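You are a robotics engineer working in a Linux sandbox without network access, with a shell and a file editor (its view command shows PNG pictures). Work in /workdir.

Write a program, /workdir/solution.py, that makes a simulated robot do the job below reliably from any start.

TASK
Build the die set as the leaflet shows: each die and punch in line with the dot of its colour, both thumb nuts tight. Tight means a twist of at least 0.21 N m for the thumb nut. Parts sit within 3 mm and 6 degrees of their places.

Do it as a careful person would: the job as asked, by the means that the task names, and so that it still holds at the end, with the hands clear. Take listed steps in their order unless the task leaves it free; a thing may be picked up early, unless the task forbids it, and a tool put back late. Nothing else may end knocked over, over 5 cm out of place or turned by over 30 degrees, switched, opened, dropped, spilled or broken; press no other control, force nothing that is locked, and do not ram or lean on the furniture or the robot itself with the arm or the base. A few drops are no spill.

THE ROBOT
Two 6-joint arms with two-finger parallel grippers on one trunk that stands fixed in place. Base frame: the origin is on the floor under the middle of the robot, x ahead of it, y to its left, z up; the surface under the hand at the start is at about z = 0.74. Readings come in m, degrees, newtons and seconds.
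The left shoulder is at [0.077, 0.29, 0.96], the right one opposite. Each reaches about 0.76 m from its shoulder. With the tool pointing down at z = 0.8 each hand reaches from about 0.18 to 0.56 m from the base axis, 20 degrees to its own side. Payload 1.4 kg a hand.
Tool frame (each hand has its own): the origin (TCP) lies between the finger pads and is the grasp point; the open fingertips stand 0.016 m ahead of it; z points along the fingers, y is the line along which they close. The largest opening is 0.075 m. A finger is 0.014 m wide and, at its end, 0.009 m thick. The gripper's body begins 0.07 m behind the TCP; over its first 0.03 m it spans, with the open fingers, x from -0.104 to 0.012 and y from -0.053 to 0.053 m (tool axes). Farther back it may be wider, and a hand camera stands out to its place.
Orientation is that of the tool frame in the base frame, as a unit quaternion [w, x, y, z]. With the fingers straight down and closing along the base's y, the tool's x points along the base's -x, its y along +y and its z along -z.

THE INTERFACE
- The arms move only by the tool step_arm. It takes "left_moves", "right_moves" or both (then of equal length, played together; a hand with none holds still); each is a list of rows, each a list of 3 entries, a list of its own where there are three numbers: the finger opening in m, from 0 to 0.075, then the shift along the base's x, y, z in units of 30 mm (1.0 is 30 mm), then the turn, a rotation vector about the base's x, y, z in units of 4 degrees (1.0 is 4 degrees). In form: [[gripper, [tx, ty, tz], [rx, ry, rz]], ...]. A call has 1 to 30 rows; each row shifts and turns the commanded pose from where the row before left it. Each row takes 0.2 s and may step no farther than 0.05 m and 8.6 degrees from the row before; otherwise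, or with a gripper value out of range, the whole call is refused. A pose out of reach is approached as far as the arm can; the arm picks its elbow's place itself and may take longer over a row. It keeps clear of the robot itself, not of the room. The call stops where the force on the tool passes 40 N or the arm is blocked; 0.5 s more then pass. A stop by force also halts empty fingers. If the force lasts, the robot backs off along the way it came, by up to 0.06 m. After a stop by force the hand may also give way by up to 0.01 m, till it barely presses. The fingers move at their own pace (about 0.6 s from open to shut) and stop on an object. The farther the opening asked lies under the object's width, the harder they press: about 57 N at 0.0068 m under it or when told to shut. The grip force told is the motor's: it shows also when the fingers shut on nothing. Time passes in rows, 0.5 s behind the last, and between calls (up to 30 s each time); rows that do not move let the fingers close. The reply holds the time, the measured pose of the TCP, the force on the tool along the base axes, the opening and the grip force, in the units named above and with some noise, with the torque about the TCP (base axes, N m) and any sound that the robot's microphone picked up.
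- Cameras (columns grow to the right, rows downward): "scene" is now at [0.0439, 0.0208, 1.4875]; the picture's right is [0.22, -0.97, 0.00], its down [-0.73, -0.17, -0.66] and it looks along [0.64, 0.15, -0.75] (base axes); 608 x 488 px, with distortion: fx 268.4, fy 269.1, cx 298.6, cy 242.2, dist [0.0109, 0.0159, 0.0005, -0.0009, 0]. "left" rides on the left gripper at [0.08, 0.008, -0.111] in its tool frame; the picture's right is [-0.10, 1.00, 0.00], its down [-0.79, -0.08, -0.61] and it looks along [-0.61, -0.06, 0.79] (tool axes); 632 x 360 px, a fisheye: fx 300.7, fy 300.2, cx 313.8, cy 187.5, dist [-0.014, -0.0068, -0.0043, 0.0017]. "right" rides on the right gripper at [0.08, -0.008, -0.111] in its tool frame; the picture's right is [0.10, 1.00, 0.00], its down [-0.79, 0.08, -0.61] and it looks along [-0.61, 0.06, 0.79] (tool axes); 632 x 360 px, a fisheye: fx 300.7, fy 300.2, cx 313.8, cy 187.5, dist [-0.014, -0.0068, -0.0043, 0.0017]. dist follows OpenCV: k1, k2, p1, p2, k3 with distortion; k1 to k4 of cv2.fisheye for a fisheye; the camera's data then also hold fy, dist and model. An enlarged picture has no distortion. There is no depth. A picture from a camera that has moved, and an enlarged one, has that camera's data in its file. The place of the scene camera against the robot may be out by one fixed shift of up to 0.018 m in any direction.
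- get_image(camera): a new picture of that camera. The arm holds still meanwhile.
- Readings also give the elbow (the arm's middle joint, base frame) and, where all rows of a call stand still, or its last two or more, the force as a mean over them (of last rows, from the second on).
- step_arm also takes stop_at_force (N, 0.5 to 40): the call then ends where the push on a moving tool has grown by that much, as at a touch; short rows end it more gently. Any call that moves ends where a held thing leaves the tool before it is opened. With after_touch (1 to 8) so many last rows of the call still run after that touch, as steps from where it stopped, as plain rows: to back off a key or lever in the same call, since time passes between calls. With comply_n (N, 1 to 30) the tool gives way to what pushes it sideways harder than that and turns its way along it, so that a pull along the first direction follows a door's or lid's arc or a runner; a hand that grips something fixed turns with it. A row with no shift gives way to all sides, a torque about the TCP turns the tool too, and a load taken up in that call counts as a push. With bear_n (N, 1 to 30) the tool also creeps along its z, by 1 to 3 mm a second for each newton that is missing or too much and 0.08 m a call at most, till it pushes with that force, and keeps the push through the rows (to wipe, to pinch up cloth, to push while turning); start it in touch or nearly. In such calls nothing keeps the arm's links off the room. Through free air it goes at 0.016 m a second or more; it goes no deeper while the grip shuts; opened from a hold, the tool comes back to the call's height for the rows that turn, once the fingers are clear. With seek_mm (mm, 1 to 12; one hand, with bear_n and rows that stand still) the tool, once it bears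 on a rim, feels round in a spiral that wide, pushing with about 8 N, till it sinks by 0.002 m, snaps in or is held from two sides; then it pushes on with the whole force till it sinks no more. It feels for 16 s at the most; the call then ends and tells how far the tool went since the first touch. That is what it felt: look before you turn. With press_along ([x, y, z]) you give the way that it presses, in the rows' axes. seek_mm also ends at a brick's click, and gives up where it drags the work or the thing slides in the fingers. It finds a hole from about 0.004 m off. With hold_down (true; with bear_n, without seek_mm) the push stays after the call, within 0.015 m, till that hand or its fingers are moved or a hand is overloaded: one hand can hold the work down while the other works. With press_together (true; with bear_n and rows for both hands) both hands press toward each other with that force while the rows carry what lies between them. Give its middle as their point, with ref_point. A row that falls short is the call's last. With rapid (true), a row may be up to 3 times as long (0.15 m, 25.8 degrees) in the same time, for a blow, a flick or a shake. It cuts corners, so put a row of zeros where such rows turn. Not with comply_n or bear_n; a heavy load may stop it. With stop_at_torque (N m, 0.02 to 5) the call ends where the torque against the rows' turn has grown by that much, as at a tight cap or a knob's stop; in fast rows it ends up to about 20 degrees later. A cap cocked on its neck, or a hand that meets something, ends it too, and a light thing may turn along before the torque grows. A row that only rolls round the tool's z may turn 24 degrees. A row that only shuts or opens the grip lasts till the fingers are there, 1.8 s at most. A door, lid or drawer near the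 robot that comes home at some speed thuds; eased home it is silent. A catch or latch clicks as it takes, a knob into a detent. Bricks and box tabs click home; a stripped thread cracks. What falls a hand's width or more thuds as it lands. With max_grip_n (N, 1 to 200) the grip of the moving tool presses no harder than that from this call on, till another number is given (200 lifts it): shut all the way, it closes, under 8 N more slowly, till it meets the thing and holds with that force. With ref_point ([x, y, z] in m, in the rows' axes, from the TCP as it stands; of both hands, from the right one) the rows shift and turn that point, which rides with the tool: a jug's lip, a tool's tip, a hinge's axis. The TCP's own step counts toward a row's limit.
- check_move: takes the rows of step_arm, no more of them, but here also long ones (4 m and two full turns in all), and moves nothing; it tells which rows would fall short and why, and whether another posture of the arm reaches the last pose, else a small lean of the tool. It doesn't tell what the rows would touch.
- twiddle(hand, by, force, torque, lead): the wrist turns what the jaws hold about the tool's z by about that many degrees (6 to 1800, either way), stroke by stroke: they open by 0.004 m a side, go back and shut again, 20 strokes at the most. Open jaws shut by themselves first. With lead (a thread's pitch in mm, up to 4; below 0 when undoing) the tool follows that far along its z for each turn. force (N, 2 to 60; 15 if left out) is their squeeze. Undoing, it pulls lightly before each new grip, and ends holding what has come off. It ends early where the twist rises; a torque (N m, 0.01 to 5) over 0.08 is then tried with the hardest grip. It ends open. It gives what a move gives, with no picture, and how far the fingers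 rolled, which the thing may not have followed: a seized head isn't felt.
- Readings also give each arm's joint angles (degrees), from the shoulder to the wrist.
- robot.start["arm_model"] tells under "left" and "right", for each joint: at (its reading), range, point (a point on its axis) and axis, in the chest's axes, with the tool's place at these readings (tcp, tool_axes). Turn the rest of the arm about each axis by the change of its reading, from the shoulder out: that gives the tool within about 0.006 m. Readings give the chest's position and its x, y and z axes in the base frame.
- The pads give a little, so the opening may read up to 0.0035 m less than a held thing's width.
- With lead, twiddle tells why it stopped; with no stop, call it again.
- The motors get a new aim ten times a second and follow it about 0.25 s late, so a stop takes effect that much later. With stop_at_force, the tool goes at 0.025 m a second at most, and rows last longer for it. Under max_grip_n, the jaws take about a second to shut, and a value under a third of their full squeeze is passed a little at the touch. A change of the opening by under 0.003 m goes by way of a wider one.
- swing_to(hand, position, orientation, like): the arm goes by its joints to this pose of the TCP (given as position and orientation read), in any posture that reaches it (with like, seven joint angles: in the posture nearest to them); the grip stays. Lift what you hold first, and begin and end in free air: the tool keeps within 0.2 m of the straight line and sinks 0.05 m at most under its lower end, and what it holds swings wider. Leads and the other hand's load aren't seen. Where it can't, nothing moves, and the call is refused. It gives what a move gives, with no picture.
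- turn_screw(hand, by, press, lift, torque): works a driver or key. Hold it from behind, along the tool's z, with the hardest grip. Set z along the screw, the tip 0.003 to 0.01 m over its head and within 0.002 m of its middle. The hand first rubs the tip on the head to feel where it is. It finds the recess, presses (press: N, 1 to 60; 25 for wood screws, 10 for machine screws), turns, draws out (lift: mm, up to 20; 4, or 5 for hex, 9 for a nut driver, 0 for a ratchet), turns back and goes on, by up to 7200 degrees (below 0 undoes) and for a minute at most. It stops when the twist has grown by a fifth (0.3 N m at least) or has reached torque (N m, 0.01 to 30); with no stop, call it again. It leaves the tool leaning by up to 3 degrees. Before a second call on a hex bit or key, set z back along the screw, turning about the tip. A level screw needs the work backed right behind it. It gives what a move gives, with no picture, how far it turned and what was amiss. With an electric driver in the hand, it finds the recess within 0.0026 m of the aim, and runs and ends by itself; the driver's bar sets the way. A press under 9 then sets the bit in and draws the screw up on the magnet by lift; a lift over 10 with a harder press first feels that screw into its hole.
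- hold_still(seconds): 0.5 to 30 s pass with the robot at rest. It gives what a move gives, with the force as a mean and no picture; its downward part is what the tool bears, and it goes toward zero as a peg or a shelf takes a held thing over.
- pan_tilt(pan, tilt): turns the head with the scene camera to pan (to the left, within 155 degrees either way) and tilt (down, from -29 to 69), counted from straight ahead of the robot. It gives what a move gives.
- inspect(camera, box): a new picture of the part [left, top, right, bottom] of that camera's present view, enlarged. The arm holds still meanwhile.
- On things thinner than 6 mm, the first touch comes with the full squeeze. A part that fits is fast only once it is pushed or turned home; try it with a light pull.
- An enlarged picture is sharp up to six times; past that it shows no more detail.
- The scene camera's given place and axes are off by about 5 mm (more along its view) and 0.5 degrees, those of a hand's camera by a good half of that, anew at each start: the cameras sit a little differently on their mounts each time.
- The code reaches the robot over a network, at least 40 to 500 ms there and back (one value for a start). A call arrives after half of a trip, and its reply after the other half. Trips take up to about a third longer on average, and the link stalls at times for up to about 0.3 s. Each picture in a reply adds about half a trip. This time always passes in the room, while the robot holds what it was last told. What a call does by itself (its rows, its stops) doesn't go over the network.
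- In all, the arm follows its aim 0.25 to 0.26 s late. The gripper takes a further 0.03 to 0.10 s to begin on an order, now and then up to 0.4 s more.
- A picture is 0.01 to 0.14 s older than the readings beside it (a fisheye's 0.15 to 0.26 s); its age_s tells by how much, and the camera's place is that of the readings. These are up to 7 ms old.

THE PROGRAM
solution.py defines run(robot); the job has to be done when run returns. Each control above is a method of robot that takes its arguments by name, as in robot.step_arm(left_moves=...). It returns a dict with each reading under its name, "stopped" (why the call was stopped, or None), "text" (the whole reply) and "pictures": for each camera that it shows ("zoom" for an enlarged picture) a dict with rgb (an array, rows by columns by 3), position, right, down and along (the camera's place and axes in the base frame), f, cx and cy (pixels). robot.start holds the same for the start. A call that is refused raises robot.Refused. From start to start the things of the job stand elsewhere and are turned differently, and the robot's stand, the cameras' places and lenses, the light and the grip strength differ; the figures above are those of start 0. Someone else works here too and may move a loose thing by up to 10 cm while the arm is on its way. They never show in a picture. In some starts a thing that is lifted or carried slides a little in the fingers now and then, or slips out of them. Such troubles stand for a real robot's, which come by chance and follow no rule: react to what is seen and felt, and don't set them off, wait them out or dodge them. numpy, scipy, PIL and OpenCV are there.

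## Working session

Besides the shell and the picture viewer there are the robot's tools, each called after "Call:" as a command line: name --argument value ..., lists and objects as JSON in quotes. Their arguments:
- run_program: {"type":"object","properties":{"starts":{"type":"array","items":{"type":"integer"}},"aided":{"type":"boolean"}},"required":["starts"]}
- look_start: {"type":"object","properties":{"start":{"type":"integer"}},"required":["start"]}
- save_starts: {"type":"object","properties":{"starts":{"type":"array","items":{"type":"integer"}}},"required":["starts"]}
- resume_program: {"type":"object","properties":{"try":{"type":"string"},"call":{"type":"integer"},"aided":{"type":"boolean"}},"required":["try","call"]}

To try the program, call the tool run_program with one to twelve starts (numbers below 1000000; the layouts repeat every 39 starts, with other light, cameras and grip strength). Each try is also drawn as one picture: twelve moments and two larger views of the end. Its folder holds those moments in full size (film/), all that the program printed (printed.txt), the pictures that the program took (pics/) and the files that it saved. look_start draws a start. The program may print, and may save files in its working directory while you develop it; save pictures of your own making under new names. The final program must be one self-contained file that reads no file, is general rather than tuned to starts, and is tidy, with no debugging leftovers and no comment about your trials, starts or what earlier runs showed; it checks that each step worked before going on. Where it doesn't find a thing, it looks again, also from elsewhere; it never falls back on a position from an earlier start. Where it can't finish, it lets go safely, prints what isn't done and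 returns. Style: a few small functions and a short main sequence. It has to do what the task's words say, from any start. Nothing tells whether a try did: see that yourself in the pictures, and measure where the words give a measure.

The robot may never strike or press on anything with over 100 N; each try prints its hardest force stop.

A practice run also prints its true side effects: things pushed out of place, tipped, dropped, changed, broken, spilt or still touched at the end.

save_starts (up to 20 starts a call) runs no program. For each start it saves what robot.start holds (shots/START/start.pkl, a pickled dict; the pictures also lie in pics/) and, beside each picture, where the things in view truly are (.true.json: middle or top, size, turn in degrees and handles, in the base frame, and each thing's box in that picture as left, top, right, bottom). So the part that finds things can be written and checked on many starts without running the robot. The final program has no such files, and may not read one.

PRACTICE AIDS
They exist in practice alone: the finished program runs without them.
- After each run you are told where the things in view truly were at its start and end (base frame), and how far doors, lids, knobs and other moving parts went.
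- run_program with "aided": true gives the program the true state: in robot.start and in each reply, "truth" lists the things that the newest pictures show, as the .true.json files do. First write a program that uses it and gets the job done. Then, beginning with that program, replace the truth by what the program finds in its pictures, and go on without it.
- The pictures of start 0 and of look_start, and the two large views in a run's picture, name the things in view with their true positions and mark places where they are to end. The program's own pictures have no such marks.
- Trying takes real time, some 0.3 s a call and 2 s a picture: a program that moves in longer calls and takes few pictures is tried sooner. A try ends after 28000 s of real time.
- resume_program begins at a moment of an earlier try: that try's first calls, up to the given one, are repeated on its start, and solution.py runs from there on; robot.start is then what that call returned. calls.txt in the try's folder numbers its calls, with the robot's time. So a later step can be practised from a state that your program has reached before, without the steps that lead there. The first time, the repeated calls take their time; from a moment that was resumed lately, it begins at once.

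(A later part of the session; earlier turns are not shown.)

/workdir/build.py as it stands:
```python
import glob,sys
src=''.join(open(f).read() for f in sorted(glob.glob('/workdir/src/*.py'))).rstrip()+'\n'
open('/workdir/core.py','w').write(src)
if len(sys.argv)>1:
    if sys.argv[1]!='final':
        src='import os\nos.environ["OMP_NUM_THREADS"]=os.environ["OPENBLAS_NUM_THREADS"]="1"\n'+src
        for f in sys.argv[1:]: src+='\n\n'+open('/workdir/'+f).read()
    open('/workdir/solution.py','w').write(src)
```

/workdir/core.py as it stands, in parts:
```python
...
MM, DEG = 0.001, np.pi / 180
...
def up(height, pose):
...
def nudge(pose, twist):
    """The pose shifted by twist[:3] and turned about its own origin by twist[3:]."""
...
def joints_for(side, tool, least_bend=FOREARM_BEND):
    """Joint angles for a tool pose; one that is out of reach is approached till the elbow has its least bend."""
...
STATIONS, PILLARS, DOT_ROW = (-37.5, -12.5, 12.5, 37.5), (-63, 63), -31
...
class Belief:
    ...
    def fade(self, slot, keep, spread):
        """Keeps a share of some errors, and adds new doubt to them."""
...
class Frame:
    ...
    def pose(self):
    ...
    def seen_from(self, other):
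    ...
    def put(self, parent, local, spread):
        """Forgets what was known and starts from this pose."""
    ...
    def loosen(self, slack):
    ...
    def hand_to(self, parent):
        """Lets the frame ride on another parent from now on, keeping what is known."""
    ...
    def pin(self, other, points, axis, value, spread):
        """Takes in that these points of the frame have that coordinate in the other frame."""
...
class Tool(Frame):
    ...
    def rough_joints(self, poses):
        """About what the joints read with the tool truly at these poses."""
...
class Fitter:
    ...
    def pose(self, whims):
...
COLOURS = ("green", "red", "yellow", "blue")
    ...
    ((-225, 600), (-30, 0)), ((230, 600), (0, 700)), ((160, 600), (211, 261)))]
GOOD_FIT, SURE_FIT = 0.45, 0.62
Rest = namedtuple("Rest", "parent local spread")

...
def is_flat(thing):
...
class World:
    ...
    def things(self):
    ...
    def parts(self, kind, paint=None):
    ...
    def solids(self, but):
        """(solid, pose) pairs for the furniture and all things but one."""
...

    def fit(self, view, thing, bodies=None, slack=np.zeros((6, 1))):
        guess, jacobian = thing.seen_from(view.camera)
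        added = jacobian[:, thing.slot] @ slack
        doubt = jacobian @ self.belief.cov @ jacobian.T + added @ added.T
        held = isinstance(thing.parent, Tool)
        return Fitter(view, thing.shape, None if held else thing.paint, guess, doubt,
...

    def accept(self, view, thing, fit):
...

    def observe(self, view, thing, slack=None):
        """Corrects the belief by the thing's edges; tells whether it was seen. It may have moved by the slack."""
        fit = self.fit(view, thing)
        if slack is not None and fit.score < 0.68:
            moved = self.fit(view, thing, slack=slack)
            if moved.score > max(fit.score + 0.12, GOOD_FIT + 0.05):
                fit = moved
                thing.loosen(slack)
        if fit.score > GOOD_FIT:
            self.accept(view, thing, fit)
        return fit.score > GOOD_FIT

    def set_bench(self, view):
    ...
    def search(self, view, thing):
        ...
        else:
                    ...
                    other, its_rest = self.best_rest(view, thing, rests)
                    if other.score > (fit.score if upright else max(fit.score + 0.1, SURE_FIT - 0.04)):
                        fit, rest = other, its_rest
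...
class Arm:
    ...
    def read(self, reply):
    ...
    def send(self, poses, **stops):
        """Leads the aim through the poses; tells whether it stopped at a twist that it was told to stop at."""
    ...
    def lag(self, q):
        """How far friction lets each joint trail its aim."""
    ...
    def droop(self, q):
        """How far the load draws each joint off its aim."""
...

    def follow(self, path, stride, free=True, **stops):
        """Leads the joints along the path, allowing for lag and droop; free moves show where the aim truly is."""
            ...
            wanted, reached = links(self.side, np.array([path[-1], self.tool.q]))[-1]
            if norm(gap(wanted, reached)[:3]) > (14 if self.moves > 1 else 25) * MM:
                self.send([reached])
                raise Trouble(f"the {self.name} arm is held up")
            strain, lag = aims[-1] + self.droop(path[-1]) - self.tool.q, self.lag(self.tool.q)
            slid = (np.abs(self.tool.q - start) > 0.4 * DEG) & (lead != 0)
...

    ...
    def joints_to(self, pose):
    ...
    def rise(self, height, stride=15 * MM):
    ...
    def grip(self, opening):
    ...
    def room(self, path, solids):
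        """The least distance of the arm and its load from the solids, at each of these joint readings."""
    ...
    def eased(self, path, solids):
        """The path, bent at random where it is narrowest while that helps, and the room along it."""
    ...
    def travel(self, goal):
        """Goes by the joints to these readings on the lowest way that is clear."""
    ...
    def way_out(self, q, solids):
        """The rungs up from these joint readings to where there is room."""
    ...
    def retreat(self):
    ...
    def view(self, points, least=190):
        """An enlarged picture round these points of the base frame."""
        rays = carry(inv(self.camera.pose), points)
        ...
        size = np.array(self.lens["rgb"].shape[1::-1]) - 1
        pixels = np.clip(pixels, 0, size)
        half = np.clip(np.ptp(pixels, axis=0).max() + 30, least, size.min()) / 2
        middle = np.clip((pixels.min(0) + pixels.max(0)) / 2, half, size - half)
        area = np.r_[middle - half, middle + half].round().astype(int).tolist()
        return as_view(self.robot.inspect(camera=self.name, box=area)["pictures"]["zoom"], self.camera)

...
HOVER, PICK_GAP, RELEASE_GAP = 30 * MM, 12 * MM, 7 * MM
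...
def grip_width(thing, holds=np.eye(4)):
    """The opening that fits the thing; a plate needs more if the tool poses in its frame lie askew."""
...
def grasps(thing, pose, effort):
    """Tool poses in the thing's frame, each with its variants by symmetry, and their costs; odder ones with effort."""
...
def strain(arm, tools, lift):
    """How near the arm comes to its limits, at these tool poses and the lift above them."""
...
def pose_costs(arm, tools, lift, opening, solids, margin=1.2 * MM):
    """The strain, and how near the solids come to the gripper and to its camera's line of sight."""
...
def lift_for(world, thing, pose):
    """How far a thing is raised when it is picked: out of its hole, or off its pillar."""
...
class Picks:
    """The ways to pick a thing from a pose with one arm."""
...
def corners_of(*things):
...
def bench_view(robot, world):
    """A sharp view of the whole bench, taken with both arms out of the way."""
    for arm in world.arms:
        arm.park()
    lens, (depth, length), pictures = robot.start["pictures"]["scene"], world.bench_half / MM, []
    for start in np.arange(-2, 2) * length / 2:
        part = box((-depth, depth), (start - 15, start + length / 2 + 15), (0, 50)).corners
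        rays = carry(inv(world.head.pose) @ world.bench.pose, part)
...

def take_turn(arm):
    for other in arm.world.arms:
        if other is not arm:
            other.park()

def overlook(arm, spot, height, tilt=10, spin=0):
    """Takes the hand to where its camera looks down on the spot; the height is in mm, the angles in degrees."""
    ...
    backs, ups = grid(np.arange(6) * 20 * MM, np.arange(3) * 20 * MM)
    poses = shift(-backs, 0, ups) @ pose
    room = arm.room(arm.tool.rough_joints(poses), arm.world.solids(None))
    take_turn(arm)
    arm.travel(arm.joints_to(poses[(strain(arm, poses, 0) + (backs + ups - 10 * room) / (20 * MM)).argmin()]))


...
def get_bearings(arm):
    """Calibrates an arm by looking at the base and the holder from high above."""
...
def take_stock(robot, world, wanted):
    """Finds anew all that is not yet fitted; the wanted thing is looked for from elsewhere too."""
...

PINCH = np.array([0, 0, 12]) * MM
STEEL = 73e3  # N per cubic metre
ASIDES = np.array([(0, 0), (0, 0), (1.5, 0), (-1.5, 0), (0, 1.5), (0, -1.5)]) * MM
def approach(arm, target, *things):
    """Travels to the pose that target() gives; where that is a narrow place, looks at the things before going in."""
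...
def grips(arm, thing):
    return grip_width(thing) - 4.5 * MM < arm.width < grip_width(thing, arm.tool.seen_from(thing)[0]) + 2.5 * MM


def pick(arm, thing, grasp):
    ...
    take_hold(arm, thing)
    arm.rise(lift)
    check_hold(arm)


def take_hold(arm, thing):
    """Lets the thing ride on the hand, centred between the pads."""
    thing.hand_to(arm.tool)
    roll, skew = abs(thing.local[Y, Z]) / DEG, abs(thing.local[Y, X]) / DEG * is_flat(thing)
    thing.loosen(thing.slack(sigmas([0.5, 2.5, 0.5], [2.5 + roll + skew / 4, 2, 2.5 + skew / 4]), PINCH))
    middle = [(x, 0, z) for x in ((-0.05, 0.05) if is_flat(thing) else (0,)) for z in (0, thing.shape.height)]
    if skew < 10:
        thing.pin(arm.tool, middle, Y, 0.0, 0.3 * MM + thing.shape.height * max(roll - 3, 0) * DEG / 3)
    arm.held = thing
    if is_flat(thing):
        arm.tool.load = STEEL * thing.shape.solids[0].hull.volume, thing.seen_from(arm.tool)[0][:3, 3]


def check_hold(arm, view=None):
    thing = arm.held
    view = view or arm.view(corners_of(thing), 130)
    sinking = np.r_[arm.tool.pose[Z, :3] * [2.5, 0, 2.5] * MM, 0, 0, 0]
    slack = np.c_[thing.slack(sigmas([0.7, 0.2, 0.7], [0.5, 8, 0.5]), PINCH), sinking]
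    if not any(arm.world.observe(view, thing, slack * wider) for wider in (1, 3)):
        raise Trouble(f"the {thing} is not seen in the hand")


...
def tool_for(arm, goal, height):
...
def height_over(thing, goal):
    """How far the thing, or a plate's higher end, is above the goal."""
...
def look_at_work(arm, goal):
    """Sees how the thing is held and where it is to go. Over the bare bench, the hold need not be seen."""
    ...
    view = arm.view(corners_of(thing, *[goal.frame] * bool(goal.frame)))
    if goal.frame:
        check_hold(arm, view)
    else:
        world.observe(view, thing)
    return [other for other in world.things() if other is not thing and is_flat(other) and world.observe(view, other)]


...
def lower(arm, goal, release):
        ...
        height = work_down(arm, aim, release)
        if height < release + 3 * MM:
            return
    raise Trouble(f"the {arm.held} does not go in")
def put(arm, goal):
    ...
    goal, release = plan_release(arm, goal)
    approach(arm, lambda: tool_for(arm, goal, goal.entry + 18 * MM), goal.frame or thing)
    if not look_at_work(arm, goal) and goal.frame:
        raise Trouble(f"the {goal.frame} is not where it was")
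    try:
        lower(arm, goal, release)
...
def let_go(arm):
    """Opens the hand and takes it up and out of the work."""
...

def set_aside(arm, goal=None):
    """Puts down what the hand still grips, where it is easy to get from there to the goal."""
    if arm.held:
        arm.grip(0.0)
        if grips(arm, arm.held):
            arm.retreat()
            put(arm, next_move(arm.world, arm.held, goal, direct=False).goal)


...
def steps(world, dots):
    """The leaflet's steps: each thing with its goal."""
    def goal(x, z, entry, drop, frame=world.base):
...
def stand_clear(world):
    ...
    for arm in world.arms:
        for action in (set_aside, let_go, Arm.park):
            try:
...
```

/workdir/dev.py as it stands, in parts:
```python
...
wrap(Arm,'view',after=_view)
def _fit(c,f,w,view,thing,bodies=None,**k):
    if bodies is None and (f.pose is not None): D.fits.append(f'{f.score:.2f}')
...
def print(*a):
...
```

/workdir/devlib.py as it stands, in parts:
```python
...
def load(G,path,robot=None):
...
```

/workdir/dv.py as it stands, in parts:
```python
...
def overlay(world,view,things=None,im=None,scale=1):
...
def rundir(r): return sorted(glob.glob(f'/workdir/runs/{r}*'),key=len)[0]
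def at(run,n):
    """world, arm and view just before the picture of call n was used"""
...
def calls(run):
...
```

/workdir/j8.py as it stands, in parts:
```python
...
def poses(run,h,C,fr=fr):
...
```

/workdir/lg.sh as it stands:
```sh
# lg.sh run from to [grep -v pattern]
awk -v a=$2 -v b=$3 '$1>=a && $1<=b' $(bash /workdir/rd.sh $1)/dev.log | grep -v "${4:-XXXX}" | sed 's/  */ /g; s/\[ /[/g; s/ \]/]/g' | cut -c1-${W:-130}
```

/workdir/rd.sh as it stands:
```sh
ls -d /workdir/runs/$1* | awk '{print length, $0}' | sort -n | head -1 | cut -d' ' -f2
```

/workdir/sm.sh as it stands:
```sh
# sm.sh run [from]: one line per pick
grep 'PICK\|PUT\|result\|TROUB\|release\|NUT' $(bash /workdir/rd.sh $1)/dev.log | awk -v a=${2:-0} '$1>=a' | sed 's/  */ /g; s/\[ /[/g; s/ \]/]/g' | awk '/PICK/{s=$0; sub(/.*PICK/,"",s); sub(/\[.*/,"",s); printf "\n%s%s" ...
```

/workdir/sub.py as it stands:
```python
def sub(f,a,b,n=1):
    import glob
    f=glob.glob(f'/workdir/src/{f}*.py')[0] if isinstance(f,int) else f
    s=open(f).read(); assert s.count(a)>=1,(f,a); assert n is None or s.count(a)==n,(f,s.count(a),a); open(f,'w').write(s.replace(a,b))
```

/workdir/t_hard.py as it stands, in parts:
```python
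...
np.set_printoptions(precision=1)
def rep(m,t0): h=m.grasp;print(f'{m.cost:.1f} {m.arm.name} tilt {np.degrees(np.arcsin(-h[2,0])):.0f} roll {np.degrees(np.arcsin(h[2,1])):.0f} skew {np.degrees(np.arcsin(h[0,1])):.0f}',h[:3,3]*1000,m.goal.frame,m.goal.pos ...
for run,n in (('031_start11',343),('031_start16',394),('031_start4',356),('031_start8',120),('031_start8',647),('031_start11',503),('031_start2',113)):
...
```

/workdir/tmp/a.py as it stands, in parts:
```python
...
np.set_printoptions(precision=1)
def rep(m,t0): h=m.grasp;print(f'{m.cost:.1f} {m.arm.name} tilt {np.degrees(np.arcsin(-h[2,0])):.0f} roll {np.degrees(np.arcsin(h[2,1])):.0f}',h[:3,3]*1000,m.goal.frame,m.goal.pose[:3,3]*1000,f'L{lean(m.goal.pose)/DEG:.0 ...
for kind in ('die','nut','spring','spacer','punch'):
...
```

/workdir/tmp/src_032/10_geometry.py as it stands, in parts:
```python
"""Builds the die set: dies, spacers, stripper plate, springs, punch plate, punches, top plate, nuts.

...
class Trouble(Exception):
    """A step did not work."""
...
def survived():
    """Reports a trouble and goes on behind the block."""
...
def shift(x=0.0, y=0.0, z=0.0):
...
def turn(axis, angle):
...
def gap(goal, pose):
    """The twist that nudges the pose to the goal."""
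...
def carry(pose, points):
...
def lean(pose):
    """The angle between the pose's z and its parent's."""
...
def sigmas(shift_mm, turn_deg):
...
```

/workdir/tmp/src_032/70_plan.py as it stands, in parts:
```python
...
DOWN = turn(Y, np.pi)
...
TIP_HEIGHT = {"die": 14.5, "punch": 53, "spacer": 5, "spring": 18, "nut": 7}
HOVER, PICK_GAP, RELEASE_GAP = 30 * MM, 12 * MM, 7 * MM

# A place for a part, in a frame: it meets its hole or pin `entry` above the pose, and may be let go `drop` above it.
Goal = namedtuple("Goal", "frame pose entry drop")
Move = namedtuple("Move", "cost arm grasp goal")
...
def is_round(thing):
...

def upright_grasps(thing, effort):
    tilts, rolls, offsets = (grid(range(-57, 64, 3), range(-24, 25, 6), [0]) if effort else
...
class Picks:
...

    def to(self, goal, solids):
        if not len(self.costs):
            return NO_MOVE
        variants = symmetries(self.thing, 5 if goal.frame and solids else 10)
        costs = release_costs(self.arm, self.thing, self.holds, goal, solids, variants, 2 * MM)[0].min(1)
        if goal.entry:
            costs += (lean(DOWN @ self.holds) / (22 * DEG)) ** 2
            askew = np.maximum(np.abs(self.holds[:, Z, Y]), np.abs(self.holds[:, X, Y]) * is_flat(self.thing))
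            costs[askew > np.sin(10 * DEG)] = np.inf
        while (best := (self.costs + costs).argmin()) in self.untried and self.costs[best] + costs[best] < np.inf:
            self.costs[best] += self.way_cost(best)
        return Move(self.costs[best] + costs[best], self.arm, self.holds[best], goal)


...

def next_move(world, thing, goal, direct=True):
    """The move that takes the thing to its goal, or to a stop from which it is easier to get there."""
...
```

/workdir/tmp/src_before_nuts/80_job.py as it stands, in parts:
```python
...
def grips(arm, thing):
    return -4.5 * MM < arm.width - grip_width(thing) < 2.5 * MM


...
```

```bash
cd /workdir && cat > t_tmp.py <<'E'
from dv import *
np.set_printoptions(precision=1)
run='032_start16';C={c[0]:c for c in calls(run)}
w,arm,v=at(run,742);t=w.parts('top plate')[0];w.observe(v,t)
print('q',arm.tool.q/DEG,'aim',joints_for(arm.side,arm.aim)/DEG,arm.aim[:3,3]/MM,'lift',lift_for(w,t,t.pose),t.pose[:3,3]/MM)
aim=arm.aim
for g,tr,r in C[744][2]['left_moves']:
    aim=nudge(aim,np.r_[np.array(tr)*.03,np.array(r)*4*DEG]);print(aim[:3,3]/MM,joints_for(1,aim)/DEG)
arm.read(C[743][3]);take_hold(arm,t);q=arm.joints_to(up(.03,arm.tool.pose));print('want',q/DEG,'droop',arm.droop(q)/DEG,'lag',arm.lag(q)/DEG,arm.tool.load,'got',C[744][3]['left_joint angles'])
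w,arm,v=at(run,389);aim=arm.aim;w.observe(v,arm.held)
for i,(g,tr,r) in enumerate(C[390][2]['right_moves']):
    aim=nudge(aim,np.r_[np.array(tr)*.03,np.array(r)*4*DEG]);q=joints_for(-1,aim)
    if i>13 or i<2: print(aim[:3,3]/MM,q/DEG,(arm.room(q[None],w.solids(arm.held))/MM))
print(C[390][3]['right_position'],C[390][3]['right_joint angles'],C[390][3]['text'][:300])
E
python t_tmp.py; grep -h "slide 30.0" -B1 runs/032*/dev.log | grep -A1 "0.0 -> 41" | grep slide | awk '{print $6,$7,$8,$9,$10}' | tr '\n' ';'
```

```text
q [-33.1  62.9  56.   49.6 108.4  45.6] aim [-33.2  63.5  57.   48.7 108.3  45.7] [476.5 599.6 761.5] lift 0.03 [485.3 619.5 751.5]
[480.8 603.3 773.8] [-33.2  62.5  56.3  49.1 108.6  45.7]
[484.9 606.7 786.3] [-33.2  61.4  55.7  49.5 108.9  45.6]
[488.7 610.  798.9] [-33.1  60.3  55.   49.8 109.3  45.6]
[492.2 613.1 811.6] [-33.1  59.3  54.4  50.2 109.6  45.5]
[492.6 613.6 824.9] [-33.1  58.2  53.3  51.8 109.6  45.5]
[491.8 613.  838.4] [-33.1  57.3  52.   54.1 109.6  45.5]
[491.8 613.  838.4] [-33.1  57.3  52.   54.1 109.6  45.5]
want [-33.1  60.6  53.7  53.9 108.4  45.6] droop [ 0.   2.1  1.2  0.3 -1.2  0.1] lag [0.2 1.1 0.5 0.4 0.4 0.4] (5.88672, array([-0.,  0.,  0.])) got [-33.1, 59.6, 0.0, 51.7, 54.9, 109.1, 45.5]
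[ 620.4 -158.4  849.4] [13.1 42.8 88.2 -0.6 86.3  0.5] [25.]
[ 619.8 -136.9  861.4] [15.2 42.7 85.1  2.8 86.7  1. ] [25.]
[456.1 189.5 981.4] [50.2 53.4 37.6 40.2 87.8  2.7] [25.]
[437.8 208.7 983.9] [52.6 55.  34.4 41.4 87.7  2.8] [25.]
[446.  215.7 959.1] [52.4 57.7 35.  37.9 87.5  2.5] [25.]
[449.2 219.6 939.9] [52.4 59.6 35.6 35.9 87.5  2.5] [25.]
[450.  220.7 925.9] [52.4 59.7 38.5 33.  87.5  2.5] [12.6]
[449.9 220.4 916.5] [52.3 59.2 41.6 30.4 87.5  2.5] [3.3]
[449.9 220.4 916.5] [52.3 59.2 41.6 30.4 87.5  2.5] [3.3]
[0.4521, 0.2206, 0.9143] [52.2, 60.9, 0.0, 38.5, 32.5, 87.6, 2.5] t: 683.5
left_position: [0.0769, 0.4796, 0.9971]
left_orientation: [0.003, -0.677, 0.736, 0.001]
left_force: [0.0, 0.1, -1.2]
left_wrist_torque: [0.05, -0.04, -0.02]
left_width: 0.0285
left_gripper_force: 0.1
left_joint angles: [-84.9, -10.6, 0.0, 110.2, 80.1, 89.8, 0.3]
left_elbow: [0.0578, 0.2711,
[-1.8 -1. -0.4 -0.1 0.3;[-2.4 -1.6 -0.4 -0.4 0.5;[-3.5 -3. -3.8 -0.7 0.9;[ 1.5 0.4 -1.4 0.1;[ 7.3 2.3 3.4 0.7;[-4. -1.9 -7. -0.6 1.3;[-1.5 -0.9 -2.8 -0.1 0.3;[-4.5 -3.4 -8.5 -1. 1.3;[ 0.3 -0.2 -2.5 -0.2;[-0.6 0.1 -2.1 -0.1 0.4;[-8.4 -5.5 -7.9 -1.1 1.6;[ 0.4 0.3 -0.1 -0.3;[-2.8 -2.2 -0.8 -0.3 0.6;[-1.6 -0.5 -2.2 -0.5 0.6;[-4.1 -4.8 -7.9 -1.1 0.8;
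```

```bash
cd /workdir && bash sm.sh 032_start17 500 | grep -v NUT | cut -c1-200; W=150 bash lg.sh 032_start17 564 600 | grep 'nut\|TROUB\|plan\|travel\|leew' | head -30; python top.py 032_start17:564 2>&1 | tail -1
```

```text
[-0.3 0. 0.1] L0.3 
501 blue punch right tilt 20 roll 0 -> set rel 18.0 [-0.1 0.3 0.1] L0.4 
531 orange top plate left tilt 0 roll 0 -> set rel 0.0 [-0.4 -0.3 0.5] L0.0 !564 !572 
580 black nut right tilt 54 roll -6 -> bench rel 0.0 [0.5 0.2 1.5] L0.7 
612 black nut left tilt 20 roll 0 -> set rel 0.0 [-0.1 -0.1 -0.] L0.0 
637 black nut right tilt -10 roll 0 -> set rel 0.0 [-0. -0. -0.1] L0.1 
 564 1007.2 TROUBLE the black nut cannot be reached
 568 1019.1 travel left [-85. -10. 110. 80. 90. 0.] miss [1.1 0.3 -1.1 0.6 0.5 1.]
 572 1019.1 see black nut 0.77 d [0. -0.1 0. 0. 0. -0.] f1000
 572 1019.1 see black nut 0.79 d [0. 0. 0. 0. 0. 0.] f1000
 572 1019.1 TROUBLE the black nut cannot be reached
 578 1024.3 see black nut 0.75 d [0. -0. 0. 0. 0. -0.] f1000
 578 1024.3 see black nut 0.79 d [0. -0. 0. 0. 0. 0.] f1000
 579 1031.6 travel left [29.6 34.7 66.4 79. 89.5 -4.1] miss [0.2 0.1 -1.4 0.8 0.8 0.4]
 580 1031.6 see black nut 0.70 d [1. 0.1 1.7 -0. 0.2 -0.] sd[0.7 0.7 0.6] f378
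 580 1031.6 leeway 5.2 room 7.6 ends 9.5 14.8 bent [0. 0.2 0.3 2. 1.4 1.7]
 580 1031.6 plan cost 12.0 8.5s
 580 1031.6 PICK black nut right tilt 54 roll -6 [-7.7 -6.3 24.1]
 581 1045.5 travel left [-85. -10. 110. 80. 90. 0.] miss [0.4 0.5 -0.8 0.6 0.2 0.2]
 582 1051.3 travel right [3.1 41.3 92.2 -1.5 58.4 -33.1] miss [-0. 0.2 -0.4 0.5 0.1 -0.4]
 583 1051.3 see black nut 0.69 d [0.1 0.6 -0.2 -0.1 0. 0.1] sd[0.2 0.2 0.6] f802
 584 1056.9 travel right [3.1 55.6 79.6 -3.1 58.4 -33.1] miss [0. 0.1 -0.4 0.3 0. -0.1]
 585 1056.9 see black nut 0.69 d [0.1 -0.9 -0.3 0.1 -0. -0.] sd[0.2 0.1 0.5] f812
 587 1059.2 see black nut 0.63 d [0.4 -0. -0. -0. 0. 0.] sd[0.2 0.1 0.4] f852
 589 1061.5 see black nut 0.65 d [-0.4 -0.1 -0.1 -0. -0.1 -0.] sd[0.2 0.1 0.4] f880
 595 1069.8 see black nut 0.73 d [0.4 0.6 -0.2 -2.2 -0.2 2.4] sd[0.3 0.1 0.5] f1362
 595 1069.8 PUT black nut None [353.6 -57.3 740.]
 596 1080.1 travel right [58. 31.8 121.8 9.7 142.1 66.2] miss [0.1 0.2 -0. -0.3 0.3 -0.1]
 597 1080.1 see black nut 0.69 d [-0. 0. 0.1 -0.1 -0.1 -0.1] sd[0.3 0.1 0.4] f880
```

View /workdir/tmp/a.png

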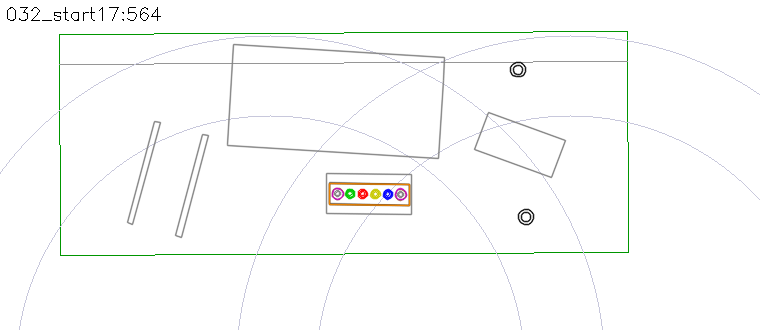

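```bash
cd /workdir && cat > t_tmp.py <<'E'
from dv import *
np.set_printoptions(precision=1)
w,arm,v=at('032_start17',563 if os.path.exists(rundir('032_start17')+'/snap/0563.pkl') else 564);arm=w.arms[1]
t=max(w.parts('nut'),key=lambda t:t.pose[0,3]);S=w.solids(t);print(t.pose[:3,3]/MM,w.bench.pose[:3,3]/MM)
for e in (0,1):
    V,own=grasps(t,t.pose,e);T=t.pose@V;st=strain(arm,T,.03);c=pose_costs(arm,T,.03,grip_width(t)+PICK_GAP,S)
    print(e,T.shape,np.isfinite(st).sum(),np.isfinite(c).sum())
    P=Picks(arm,t,t.pose,S,e)
    for i in range(len(P.costs)):
        h=P.holds[i];probe=copy(arm);probe.opening=grip_width(t)+PICK_GAP;r=probe.way_out(probe.tool.rough_joints(P.untried[i]),S);room=probe.eased(r,S)[1]
        print(f'{P.costs[i]:.1f} t{np.degrees(np.arcsin(-h[2,0])):.0f} r{np.degrees(np.arcsin(h[2,1])):.0f} room {room.min()/MM:.1f}',end='; ')
    print()
E
python t_tmp.py
```

```text
[ 660.5 -196.5  740. ] [513.3 152.4 740. ]
0 (12, 36, 4, 4) 43 1
5.6 t54 r0 room 0.7; 
1 (369, 36, 4, 4) 1755 17
5.6 t51 r-6 room 1.9; 5.6 t54 r0 room 0.7; 5.7 t54 r-6 room 7.4; 6.2 t51 r6 room 5.9; 8.3 t47 r-12 room 1.5; 8.4 t49 r-12 room 9.5; 8.4 t44 r-12 room 5.7; 8.8 t52 r-12 room 19.1; 8.8 t54 r6 room -1.0; 8.8 t49 r12 room 9.8; 9.0 t47 r12 room 6.3; 9.6 t52 r12 room 7.8; 9.8 t44 r12 room -0.1; 
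```

```bash
cd /workdir && sed -n 1,58p src/10_geometry.py | grep -n -A9 "class Trouble\|^import\|^from" | grep -v '^--' | head -50; cat > t_tmp.py <<'E'
from sub import sub
# A
sub(50,'''    def fit(self, view, thing, bodies=None, slack=np.zeros((6, 1))):
        guess, jacobian = thing.seen_from(view.camera)
        added = jacobian[:, thing.slot] @ slack
        doubt = jacobian @ self.belief.cov @ jacobian.T + added @ added.T
''','''    def fit(self, view, thing, bodies=None, slack=NO_SLACK, wider=1):
        guess, jacobian = thing.seen_from(view.camera)
        added = jacobian[:, thing.slot] @ slack
        doubt = wider ** 2 * jacobian @ self.belief.cov @ jacobian.T + added @ added.T
''')
sub(50,'''    def observe(self, view, thing, slack=None):''','''    def observe(self, view, thing, slack=NO_SLACK):''')
sub(50,'''        if slack is not None and fit.score < 0.68:
            moved = self.fit(view, thing, slack=slack)
''','''        if fit.score < 0.68:
            moved = self.fit(view, thing, slack=slack, wider=2)
''')
sub(50,'''        if fit.score > GOOD_FIT:
            self.accept(view, thing, fit)
        return fit.score > GOOD_FIT
''','''        seen = fit.score > FIRM_FIT or (
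            fit.score > GOOD_FIT and norm(gap(fit.pose, thing.seen_from(view.camera)[0])[:3]) < 3 * MM)
        if seen:
            self.accept(view, thing, fit)
        return seen
''')
sub(50,"GOOD_FIT, SURE_FIT = 0.45, 0.62\n","GOOD_FIT, FIRM_FIT, SURE_FIT = 0.45, 0.58, 0.62\nNO_SLACK = np.zeros((6, 1))\n")
sub(50,"SURE_FIT - 0.04","FIRM_FIT",2)
# C
sub(60,'''        pixels = np.clip(pixels, 0, size)
        half = np.clip(np.ptp(pixels, axis=0).max() + 30, least, size.min()) / 2
        middle = np.clip((pixels.min(0) + pixels.max(0)) / 2, half, size - half)
''','''        low, high = (size - size.min()) / 2, (size + size.min()) / 2
        pixels = np.clip(pixels, low, high)
        half = np.clip(np.ptp(pixels, axis=0).max() + 30, least, size.min()) / 2
        middle = np.clip((pixels.min(0) + pixels.max(0)) / 2, low + half, high - half)
''')
sub(60,'"""An enlarged picture round these points of the base frame."""','"""An enlarged picture round these points of the base frame, out of the middle of the camera\'s view."""')
# I
sub(60,'''    def follow(self, path, stride, free=True, **stops):''','''    def follow(self, path, stride, free=True, again=True, **stops):''')
sub(60,'''            if norm(gap(wanted, reached)[:3]) > (14 if self.moves > 1 else 25) * MM:
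                self.send([reached])
                raise Trouble(f"the {self.name} arm is held up")
''','''            excess = norm(gap(wanted, reached)[:3]) - (14 + 2 * self.tool.load[0] if self.moves > 1 else 25) * MM
            if excess > 0:
                self.send([reached])
                if again and excess < 15 * MM:
                    return self.follow(np.array([self.tool.q, path[-1]]), 10 * MM, again=False)
                raise Trouble(f"the {self.name} arm is held up")
''')
# H
sub(70,'''def upright_grasps(''','''def squared(holds):
    """Tool poses in a plate's frame, once the closing pads have turned the plate square to them."""
    pinch = shift(*carry(holds, PINCH[None])[..., 0, :].T)
    return pinch @ turn(Z, np.arctan(holds[..., X, Y] / holds[..., Y, Y])) @ inv(pinch) @ holds


def upright_grasps(''')
sub(70,"HOVER, PICK_GAP, RELEASE_GAP = 30 * MM, 12 * MM, 7 * MM\n","HOVER, PICK_GAP, RELEASE_GAP = 30 * MM, 12 * MM, 7 * MM\nPINCH = np.array([0, 0, 12]) * MM\n")
sub(80,"PINCH = np.array([0, 0, 12]) * MM\n","")
sub(70,'''    def to(self, goal, solids):
        if not len(self.costs):
            return NO_MOVE
        variants = symmetries(self.thing, 5 if goal.frame and solids else 10)
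        costs = release_costs(self.arm, self.thing, self.holds, goal, solids, variants, 2 * MM)[0].min(1)
        if goal.entry:
            costs += (lean(DOWN @ self.holds) / (22 * DEG)) ** 2
            askew = np.maximum(np.abs(self.holds[:, Z, Y]), np.abs(self.holds[:, X, Y]) * is_flat(self.thing))
            costs[askew > np.sin(10 * DEG)] = np.inf
        while (best := (self.costs + costs).argmin()) in self.untried and self.costs[best] + costs[best] < np.inf:
            self.costs[best] += self.way_cost(best)
        return Move(self.costs[best] + costs[best], self.arm, self.holds[best], goal)
''','''    def best(self, extras=0, goal=None):
        """The cheapest move, with these extra costs for the grasps."""
        while np.isfinite(costs := self.costs + extras).any():
            number = costs.argmin()
            if number not in self.untried:
                return Move(costs[number], self.arm, self.holds[number], goal)
            self.costs[number] += self.way_cost(number)
        return NO_MOVE

    def to(self, goal, solids):
        if not np.isfinite(self.costs).any():
            return NO_MOVE
        holds = squared(self.holds) if is_flat(self.thing) else self.holds
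        variants = symmetries(self.thing, 5 if goal.frame and solids else 10)
        costs = release_costs(self.arm, self.thing, holds, goal, solids, variants, 2 * MM)[0].min(1)
        if goal.entry:
            costs += (lean(DOWN @ holds) / (22 * DEG)) ** 2
            costs[np.abs(holds[:, Z, Y]) > np.sin(10 * DEG)] = np.inf
        return self.best(costs, goal)
''')
s=open('src/70_plan.py').read();i=s.index('def next_move(')
open('src/70_plan.py','w').write(s[:i]+'''def best_stop(picks, goal, best=NO_MOVE):
    """The move to the stop from which it is easiest to get to the goal, unless the given move is better."""
    def by_way_of(stop, solids):
        first = cheapest(pick.to(stop, solids) for pick in picks)
        if first.cost == np.inf or not goal:
            return first
        second = cheapest(Picks(arm, thing, placed(stop), solids).to(goal, solids) for arm in world.arms)
        return first._replace(cost=first.cost + min(second.cost, 40 + 10 * lean(stop.pose)) + 1)

    thing, world = picks[0].thing, picks[0].arm.world
    rng, middle = np.random.default_rng(thing.mishaps), (thing.pose[:3, 3] + world.base.pose[:3, 3]) / 2
    spots = sorted(rest_stops(world, thing), key=lambda stop: rng.random() * norm(stop.pose[:3, 3] - middle) ** 2)
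    stops = [*free_seats(world, thing), *spots[:70]]
    hopes = sorted((by_way_of(stop, None) for stop in stops), key=lambda move: move.cost)
    for count, hope in enumerate(hopes):
        if hope.cost < best.cost and count < 2 + best.cost / 4:
            best = cheapest([best, by_way_of(hope.goal, picks[0].solids)])
    return best


def next_move(world, thing, goal):
    """The move that takes the thing to its goal, or to a stop on the way there."""
    solids, picks = world.solids(thing), []
    for effort, enough in enumerate((6, 20, np.inf) if is_flat(thing) else (6, np.inf)):
        picks += [Picks(arm, thing, thing.pose, solids, effort) for arm in world.arms]
        if any(pick.best().cost < enough for pick in picks):
            direct = cheapest(pick.to(goal, solids) for pick in picks)
            best = direct if direct.cost < 11 else best_stop(picks, goal, direct)
            if best.cost < np.inf:
                return best
    raise Trouble(f"the {thing} cannot be reached")
''')
sub(80,'''    return grip_width(thing) - 4.5 * MM < arm.width < grip_width(thing, arm.tool.seen_from(thing)[0]) + 2.5 * MM
''','''    return -4.5 * MM < arm.width - grip_width(thing) < 2.5 * MM
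''')
sub(80,'''    thing.hand_to(arm.tool)
    roll, skew = abs(thing.local[Y, Z]) / DEG, abs(thing.local[Y, X]) / DEG * is_flat(thing)
    thing.loosen(thing.slack(sigmas([0.5, 2.5, 0.5], [2.5 + roll + skew / 4, 2, 2.5 + skew / 4]), PINCH))
    middle = [(x, 0, z) for x in ((-0.05, 0.05) if is_flat(thing) else (0,)) for z in (0, thing.shape.height)]
    if skew < 10:
        thing.pin(arm.tool, middle, Y, 0.0, 0.3 * MM + thing.shape.height * max(roll - 3, 0) * DEG / 3)
    arm.held = thing
    if is_flat(thing):
        arm.tool.load = STEEL * thing.shape.solids[0].hull.volume, thing.seen_from(arm.tool)[0][:3, 3]
''','''    thing.hand_to(arm.tool)
    roll, skew = abs(thing.local[Y, Z]) / DEG, abs(thing.local[Y, X]) / DEG * is_flat(thing)
    if is_flat(thing):
        thing.local = inv(squared(inv(thing.local)))
        arm.tool.load = STEEL * thing.shape.solids[0].hull.volume, thing.local[:3, 3]
    slide, pitch = 0.5 + skew / 6, 2 + skew / 6
    thing.loosen(thing.slack(sigmas([slide, 2.5, slide], [2.5 + roll, pitch, 2.5]), PINCH))
    middle = [(x, 0, z) for x in ((-0.05, 0.05) if is_flat(thing) else (0,)) for z in (0, thing.shape.height)]
    thing.pin(arm.tool, middle, Y, 0.0, 0.3 * MM + thing.shape.height * max(roll + skew / 4 - 3, 0) * DEG / 3)
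    arm.held = thing
''')
# E, F
sub(80,'''    arm.rise(lift)
    check_hold(arm)
''','''    arm.rise(lift)
    if not see_hold(arm, arm.view(corners_of(thing), 130)):
        raise Trouble(f"the {thing} is not seen in the hand")
''')
sub(80,'''def check_hold(arm, view=None):
    thing = arm.held
    view = view or arm.view(corners_of(thing), 130)
    sinking = np.r_[arm.tool.pose[Z, :3] * [2.5, 0, 2.5] * MM, 0, 0, 0]
    slack = np.c_[thing.slack(sigmas([0.7, 0.2, 0.7], [0.5, 8, 0.5]), PINCH), sinking]
    if not any(arm.world.observe(view, thing, slack * wider) for wider in (1, 3)):
        raise Trouble(f"the {thing} is not seen in the hand")
''','''def see_hold(arm, view, may_swing=True):
    """Sees how the thing sits in the fingers, where it may have slid; tells whether it is there."""
    sinking = np.r_[arm.tool.pose[Z, :3] * [2.5, 0, 2.5] * MM, 0, 0, 0]
    slack = np.c_[arm.held.slack(sigmas([0.7, 0.2, 0.7], [0.5, 8 * may_swing, 0.5]), PINCH), sinking]
    return any(arm.world.observe(view, arm.held, slack * wider) for wider in (1, 3))
''')
sub(80,'''    if goal.frame:
        check_hold(arm, view)
    else:
        world.observe(view, thing)
    return [other for other in world.things() if other is not thing and is_flat(other) and world.observe(view, other)]
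''','''    guided = is_round(thing) and height_over(thing, goal) < goal.entry - 28 * MM
    if not see_hold(arm, view, not guided) and goal.frame:
        raise Trouble(f"the {thing} is not seen in the hand")
    return [other for other in world.things() if other is not thing and is_flat(other) and world.observe(view, other)]


def bring_over(arm, goal):
    """Carries the thing over its goal and makes sure of the place; from the side, if the thing itself hides it."""
    def over(aside=0.0):
        return tool_for(arm, goal, goal.entry + 18 * MM) @ shift(0, aside)

    approach(arm, over, goal.frame or arm.held)
    if not look_at_work(arm, goal) and goal.frame:
        go_to_best(arm, over(np.array([-35, 35]) * MM))
        if not look_at_work(arm, goal):
            raise Trouble(f"the {goal.frame} is not where it was")
        arm.travel(arm.joints_to(over()))
''')
sub(80,'''    approach(arm, lambda: tool_for(arm, goal, goal.entry + 18 * MM), goal.frame or thing)
    if not look_at_work(arm, goal) and goal.frame:
        raise Trouble(f"the {goal.frame} is not where it was")
    try:''','''    bring_over(arm, goal)
    try:''')
sub(80,'''    poses = shift(-backs, 0, ups) @ pose
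    room = arm.room(arm.tool.rough_joints(poses), arm.world.solids(None))
    take_turn(arm)
    arm.travel(arm.joints_to(poses[(strain(arm, poses, 0) + (backs + ups - 10 * room) / (20 * MM)).argmin()]))
''','''    take_turn(arm)
    go_to_best(arm, shift(-backs, 0, ups) @ pose, (backs + ups) / (20 * MM))
''')
sub(80,'''def overlook(''','''def go_to_best(arm, poses, costs=0):
    """Travels to the one of these tool poses that is easiest and has most room."""
    room = arm.room(arm.tool.rough_joints(poses), arm.world.solids(arm.held))
    arm.travel(arm.joints_to(poses[(costs + np.minimum(strain(arm, poses, 0), 99) - room / (2 * MM)).argmin()]))


def overlook(''')
sub(80,"        if height < release + 3 * MM:\n","        if height < release + 3 * MM or not goal.frame:\n")
# G
sub(80,'''def set_aside(arm, goal=None):
    """Puts down what the hand still grips, where it is easy to get from there to the goal."""
    if arm.held:
        arm.grip(0.0)
        if grips(arm, arm.held):
            arm.retreat()
            put(arm, next_move(arm.world, arm.held, goal, direct=False).goal)
''','''def set_aside(arm, goal):
    """Puts down what the hand still grips, where it is easy to get from there to the goal."""
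    arm.grip(0.0)
    if grips(arm, arm.held):
        arm.retreat()
        move = best_stop([Picks(arm, arm.held, None, arm.world.solids(arm.held))], goal)
        if not move.goal:
            raise Trouble(f"there is no place for the {arm.held}")
        put(arm, move.goal)


def free_hand(arm, goal=None):
    for _ in range(2):
        with survived():
            if arm.held:
                set_aside(arm, goal)
    let_go(arm)


def recover(robot, world, thing):
    """Frees the hands and looks at everything anew; if mishaps go on, calibrates the arms anew too."""
    for arm in world.arms:
        free_hand(arm, thing.goal)
    for arm in world.arms if thing.mishaps % 4 == 3 else ():
        world.belief.fade(arm.tool.offset, np.ones(6), np.full(6, 1 * DEG))
        get_bearings(arm)
    take_stock(robot, world, thing)
''')
sub(80,'''                for arm in world.arms:
                    set_aside(arm, goal)
                    let_go(arm)
                take_stock(robot, world, thing)
''','''                recover(robot, world, thing)
''')
sub(90,"(set_aside, let_go, Arm.park)","(free_hand, Arm.park)")
sub('dev.py',"def _fit(c,f,w,view,thing,bodies=None,**k):","def _fit(c,f,w,view,thing,bodies=None,**k):")
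E
python t_tmp.py && python build.py && cat > t_tmp.py <<'E'
from dv import *
np.set_printoptions(precision=1)
w,arm,v=at('032_start1',23);t=w.holder;p=t.seen_from(v.camera)[0];print(w.observe(v,t),gap(t.seen_from(v.camera)[0],p)/sigmas(1,1),w.fit(v,t).score)
w,arm,v=at('032_start14',121);p=arm.held.local;print(see_hold(arm,v),gap(arm.held.seen_from(arm.tool)[0],p)/sigmas(1,1))
w,arm,v=at('032_start16',453);t=w.parts('punch plate')[0];w.observe(v,t);C={c[0]:c for c in calls('032_start16')}
for n in range(454,458): arm.read(C[n][3])
take_hold(arm,t);arm.read(C[458][3]);v2=at('032_start16',459)[2];v2.camera=arm.camera;p=t.seen_from(arm.tool)[0];print(see_hold(arm,v2),gap(t.seen_from(arm.tool)[0],p)/sigmas(1,1),w.fit(v2,t).score)
cv2.imwrite('tmp/a.png',overlay(w,v2)[::-1,::-1])
def rep(m,t0): h=m.grasp;print(f'{m.cost:.1f} {m.arm.name} tilt {np.degrees(np.arcsin(-h[2,0])):.0f} roll {np.degrees(np.arcsin(h[2,1])):.0f} skew {np.degrees(np.arcsin(h[0,1])):.0f}',h[:3,3]*1000,m.goal.frame,m.goal.pose[:3,3]*1000,f'L{lean(m.goal.pose)/DEG:.0f} {time.time()-t0:.1f}s')
for run,n in(('032_start17',564),('032_start16',446)):
    w,arm,v=at(run,n);t,g=[(t,g) for t,g in steps(w,dict(zip(COLOURS,STATIONS))) if not t.fitted and (t.kind in('nut','punch plate'))][0];t0=time.time();rep(next_move(w,t,g),t0)
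E
python t_tmp.py
```

```text
7:from collections import namedtuple
8:from contextlib import contextmanager
9:from copy import copy
10:from functools import cache, cached_property
11:from itertools import permutations, product
12-
13:import cv2
14:import numpy as np
15:from numpy.linalg import inv, norm
16:from scipy.ndimage import minimum_filter1d
17:from scipy.spatial import ConvexHull
18:from scipy.spatial.transform import Rotation
19-
20-MM, DEG = 0.001, np.pi / 180
21-X, Y, Z = 0, 1, 2
22-BENCH_Z = 0.74
23-
24-
25:class Trouble(Exception):
26-    """A step did not work."""
27-
28-
29-@contextmanager
30-def survived():
31-    """Reports a trouble and goes on behind the block."""
32-    try:
33-        yield
34-    except Trouble as trouble:
True [ 17.8  11.1 -16.3  -0.9  -0.1   0.3] 0.8760569102679633
True [ 0.3  0.   9.3  0.9 -0.8  0.5]
True [21.   0.1  1.5 -0.7 16.7  0.9] 0.8531259479820867
10.4 right tilt 54 roll -6 skew -48 [-7.7 -6.3 24.1] None [381.8 303.6 740. ] L0 7.5s
23.4 left tilt 48 roll 0 skew 33 [-6.9  4.5 17. ] None [463.6 455.3 740. ] L0 5.2s
```

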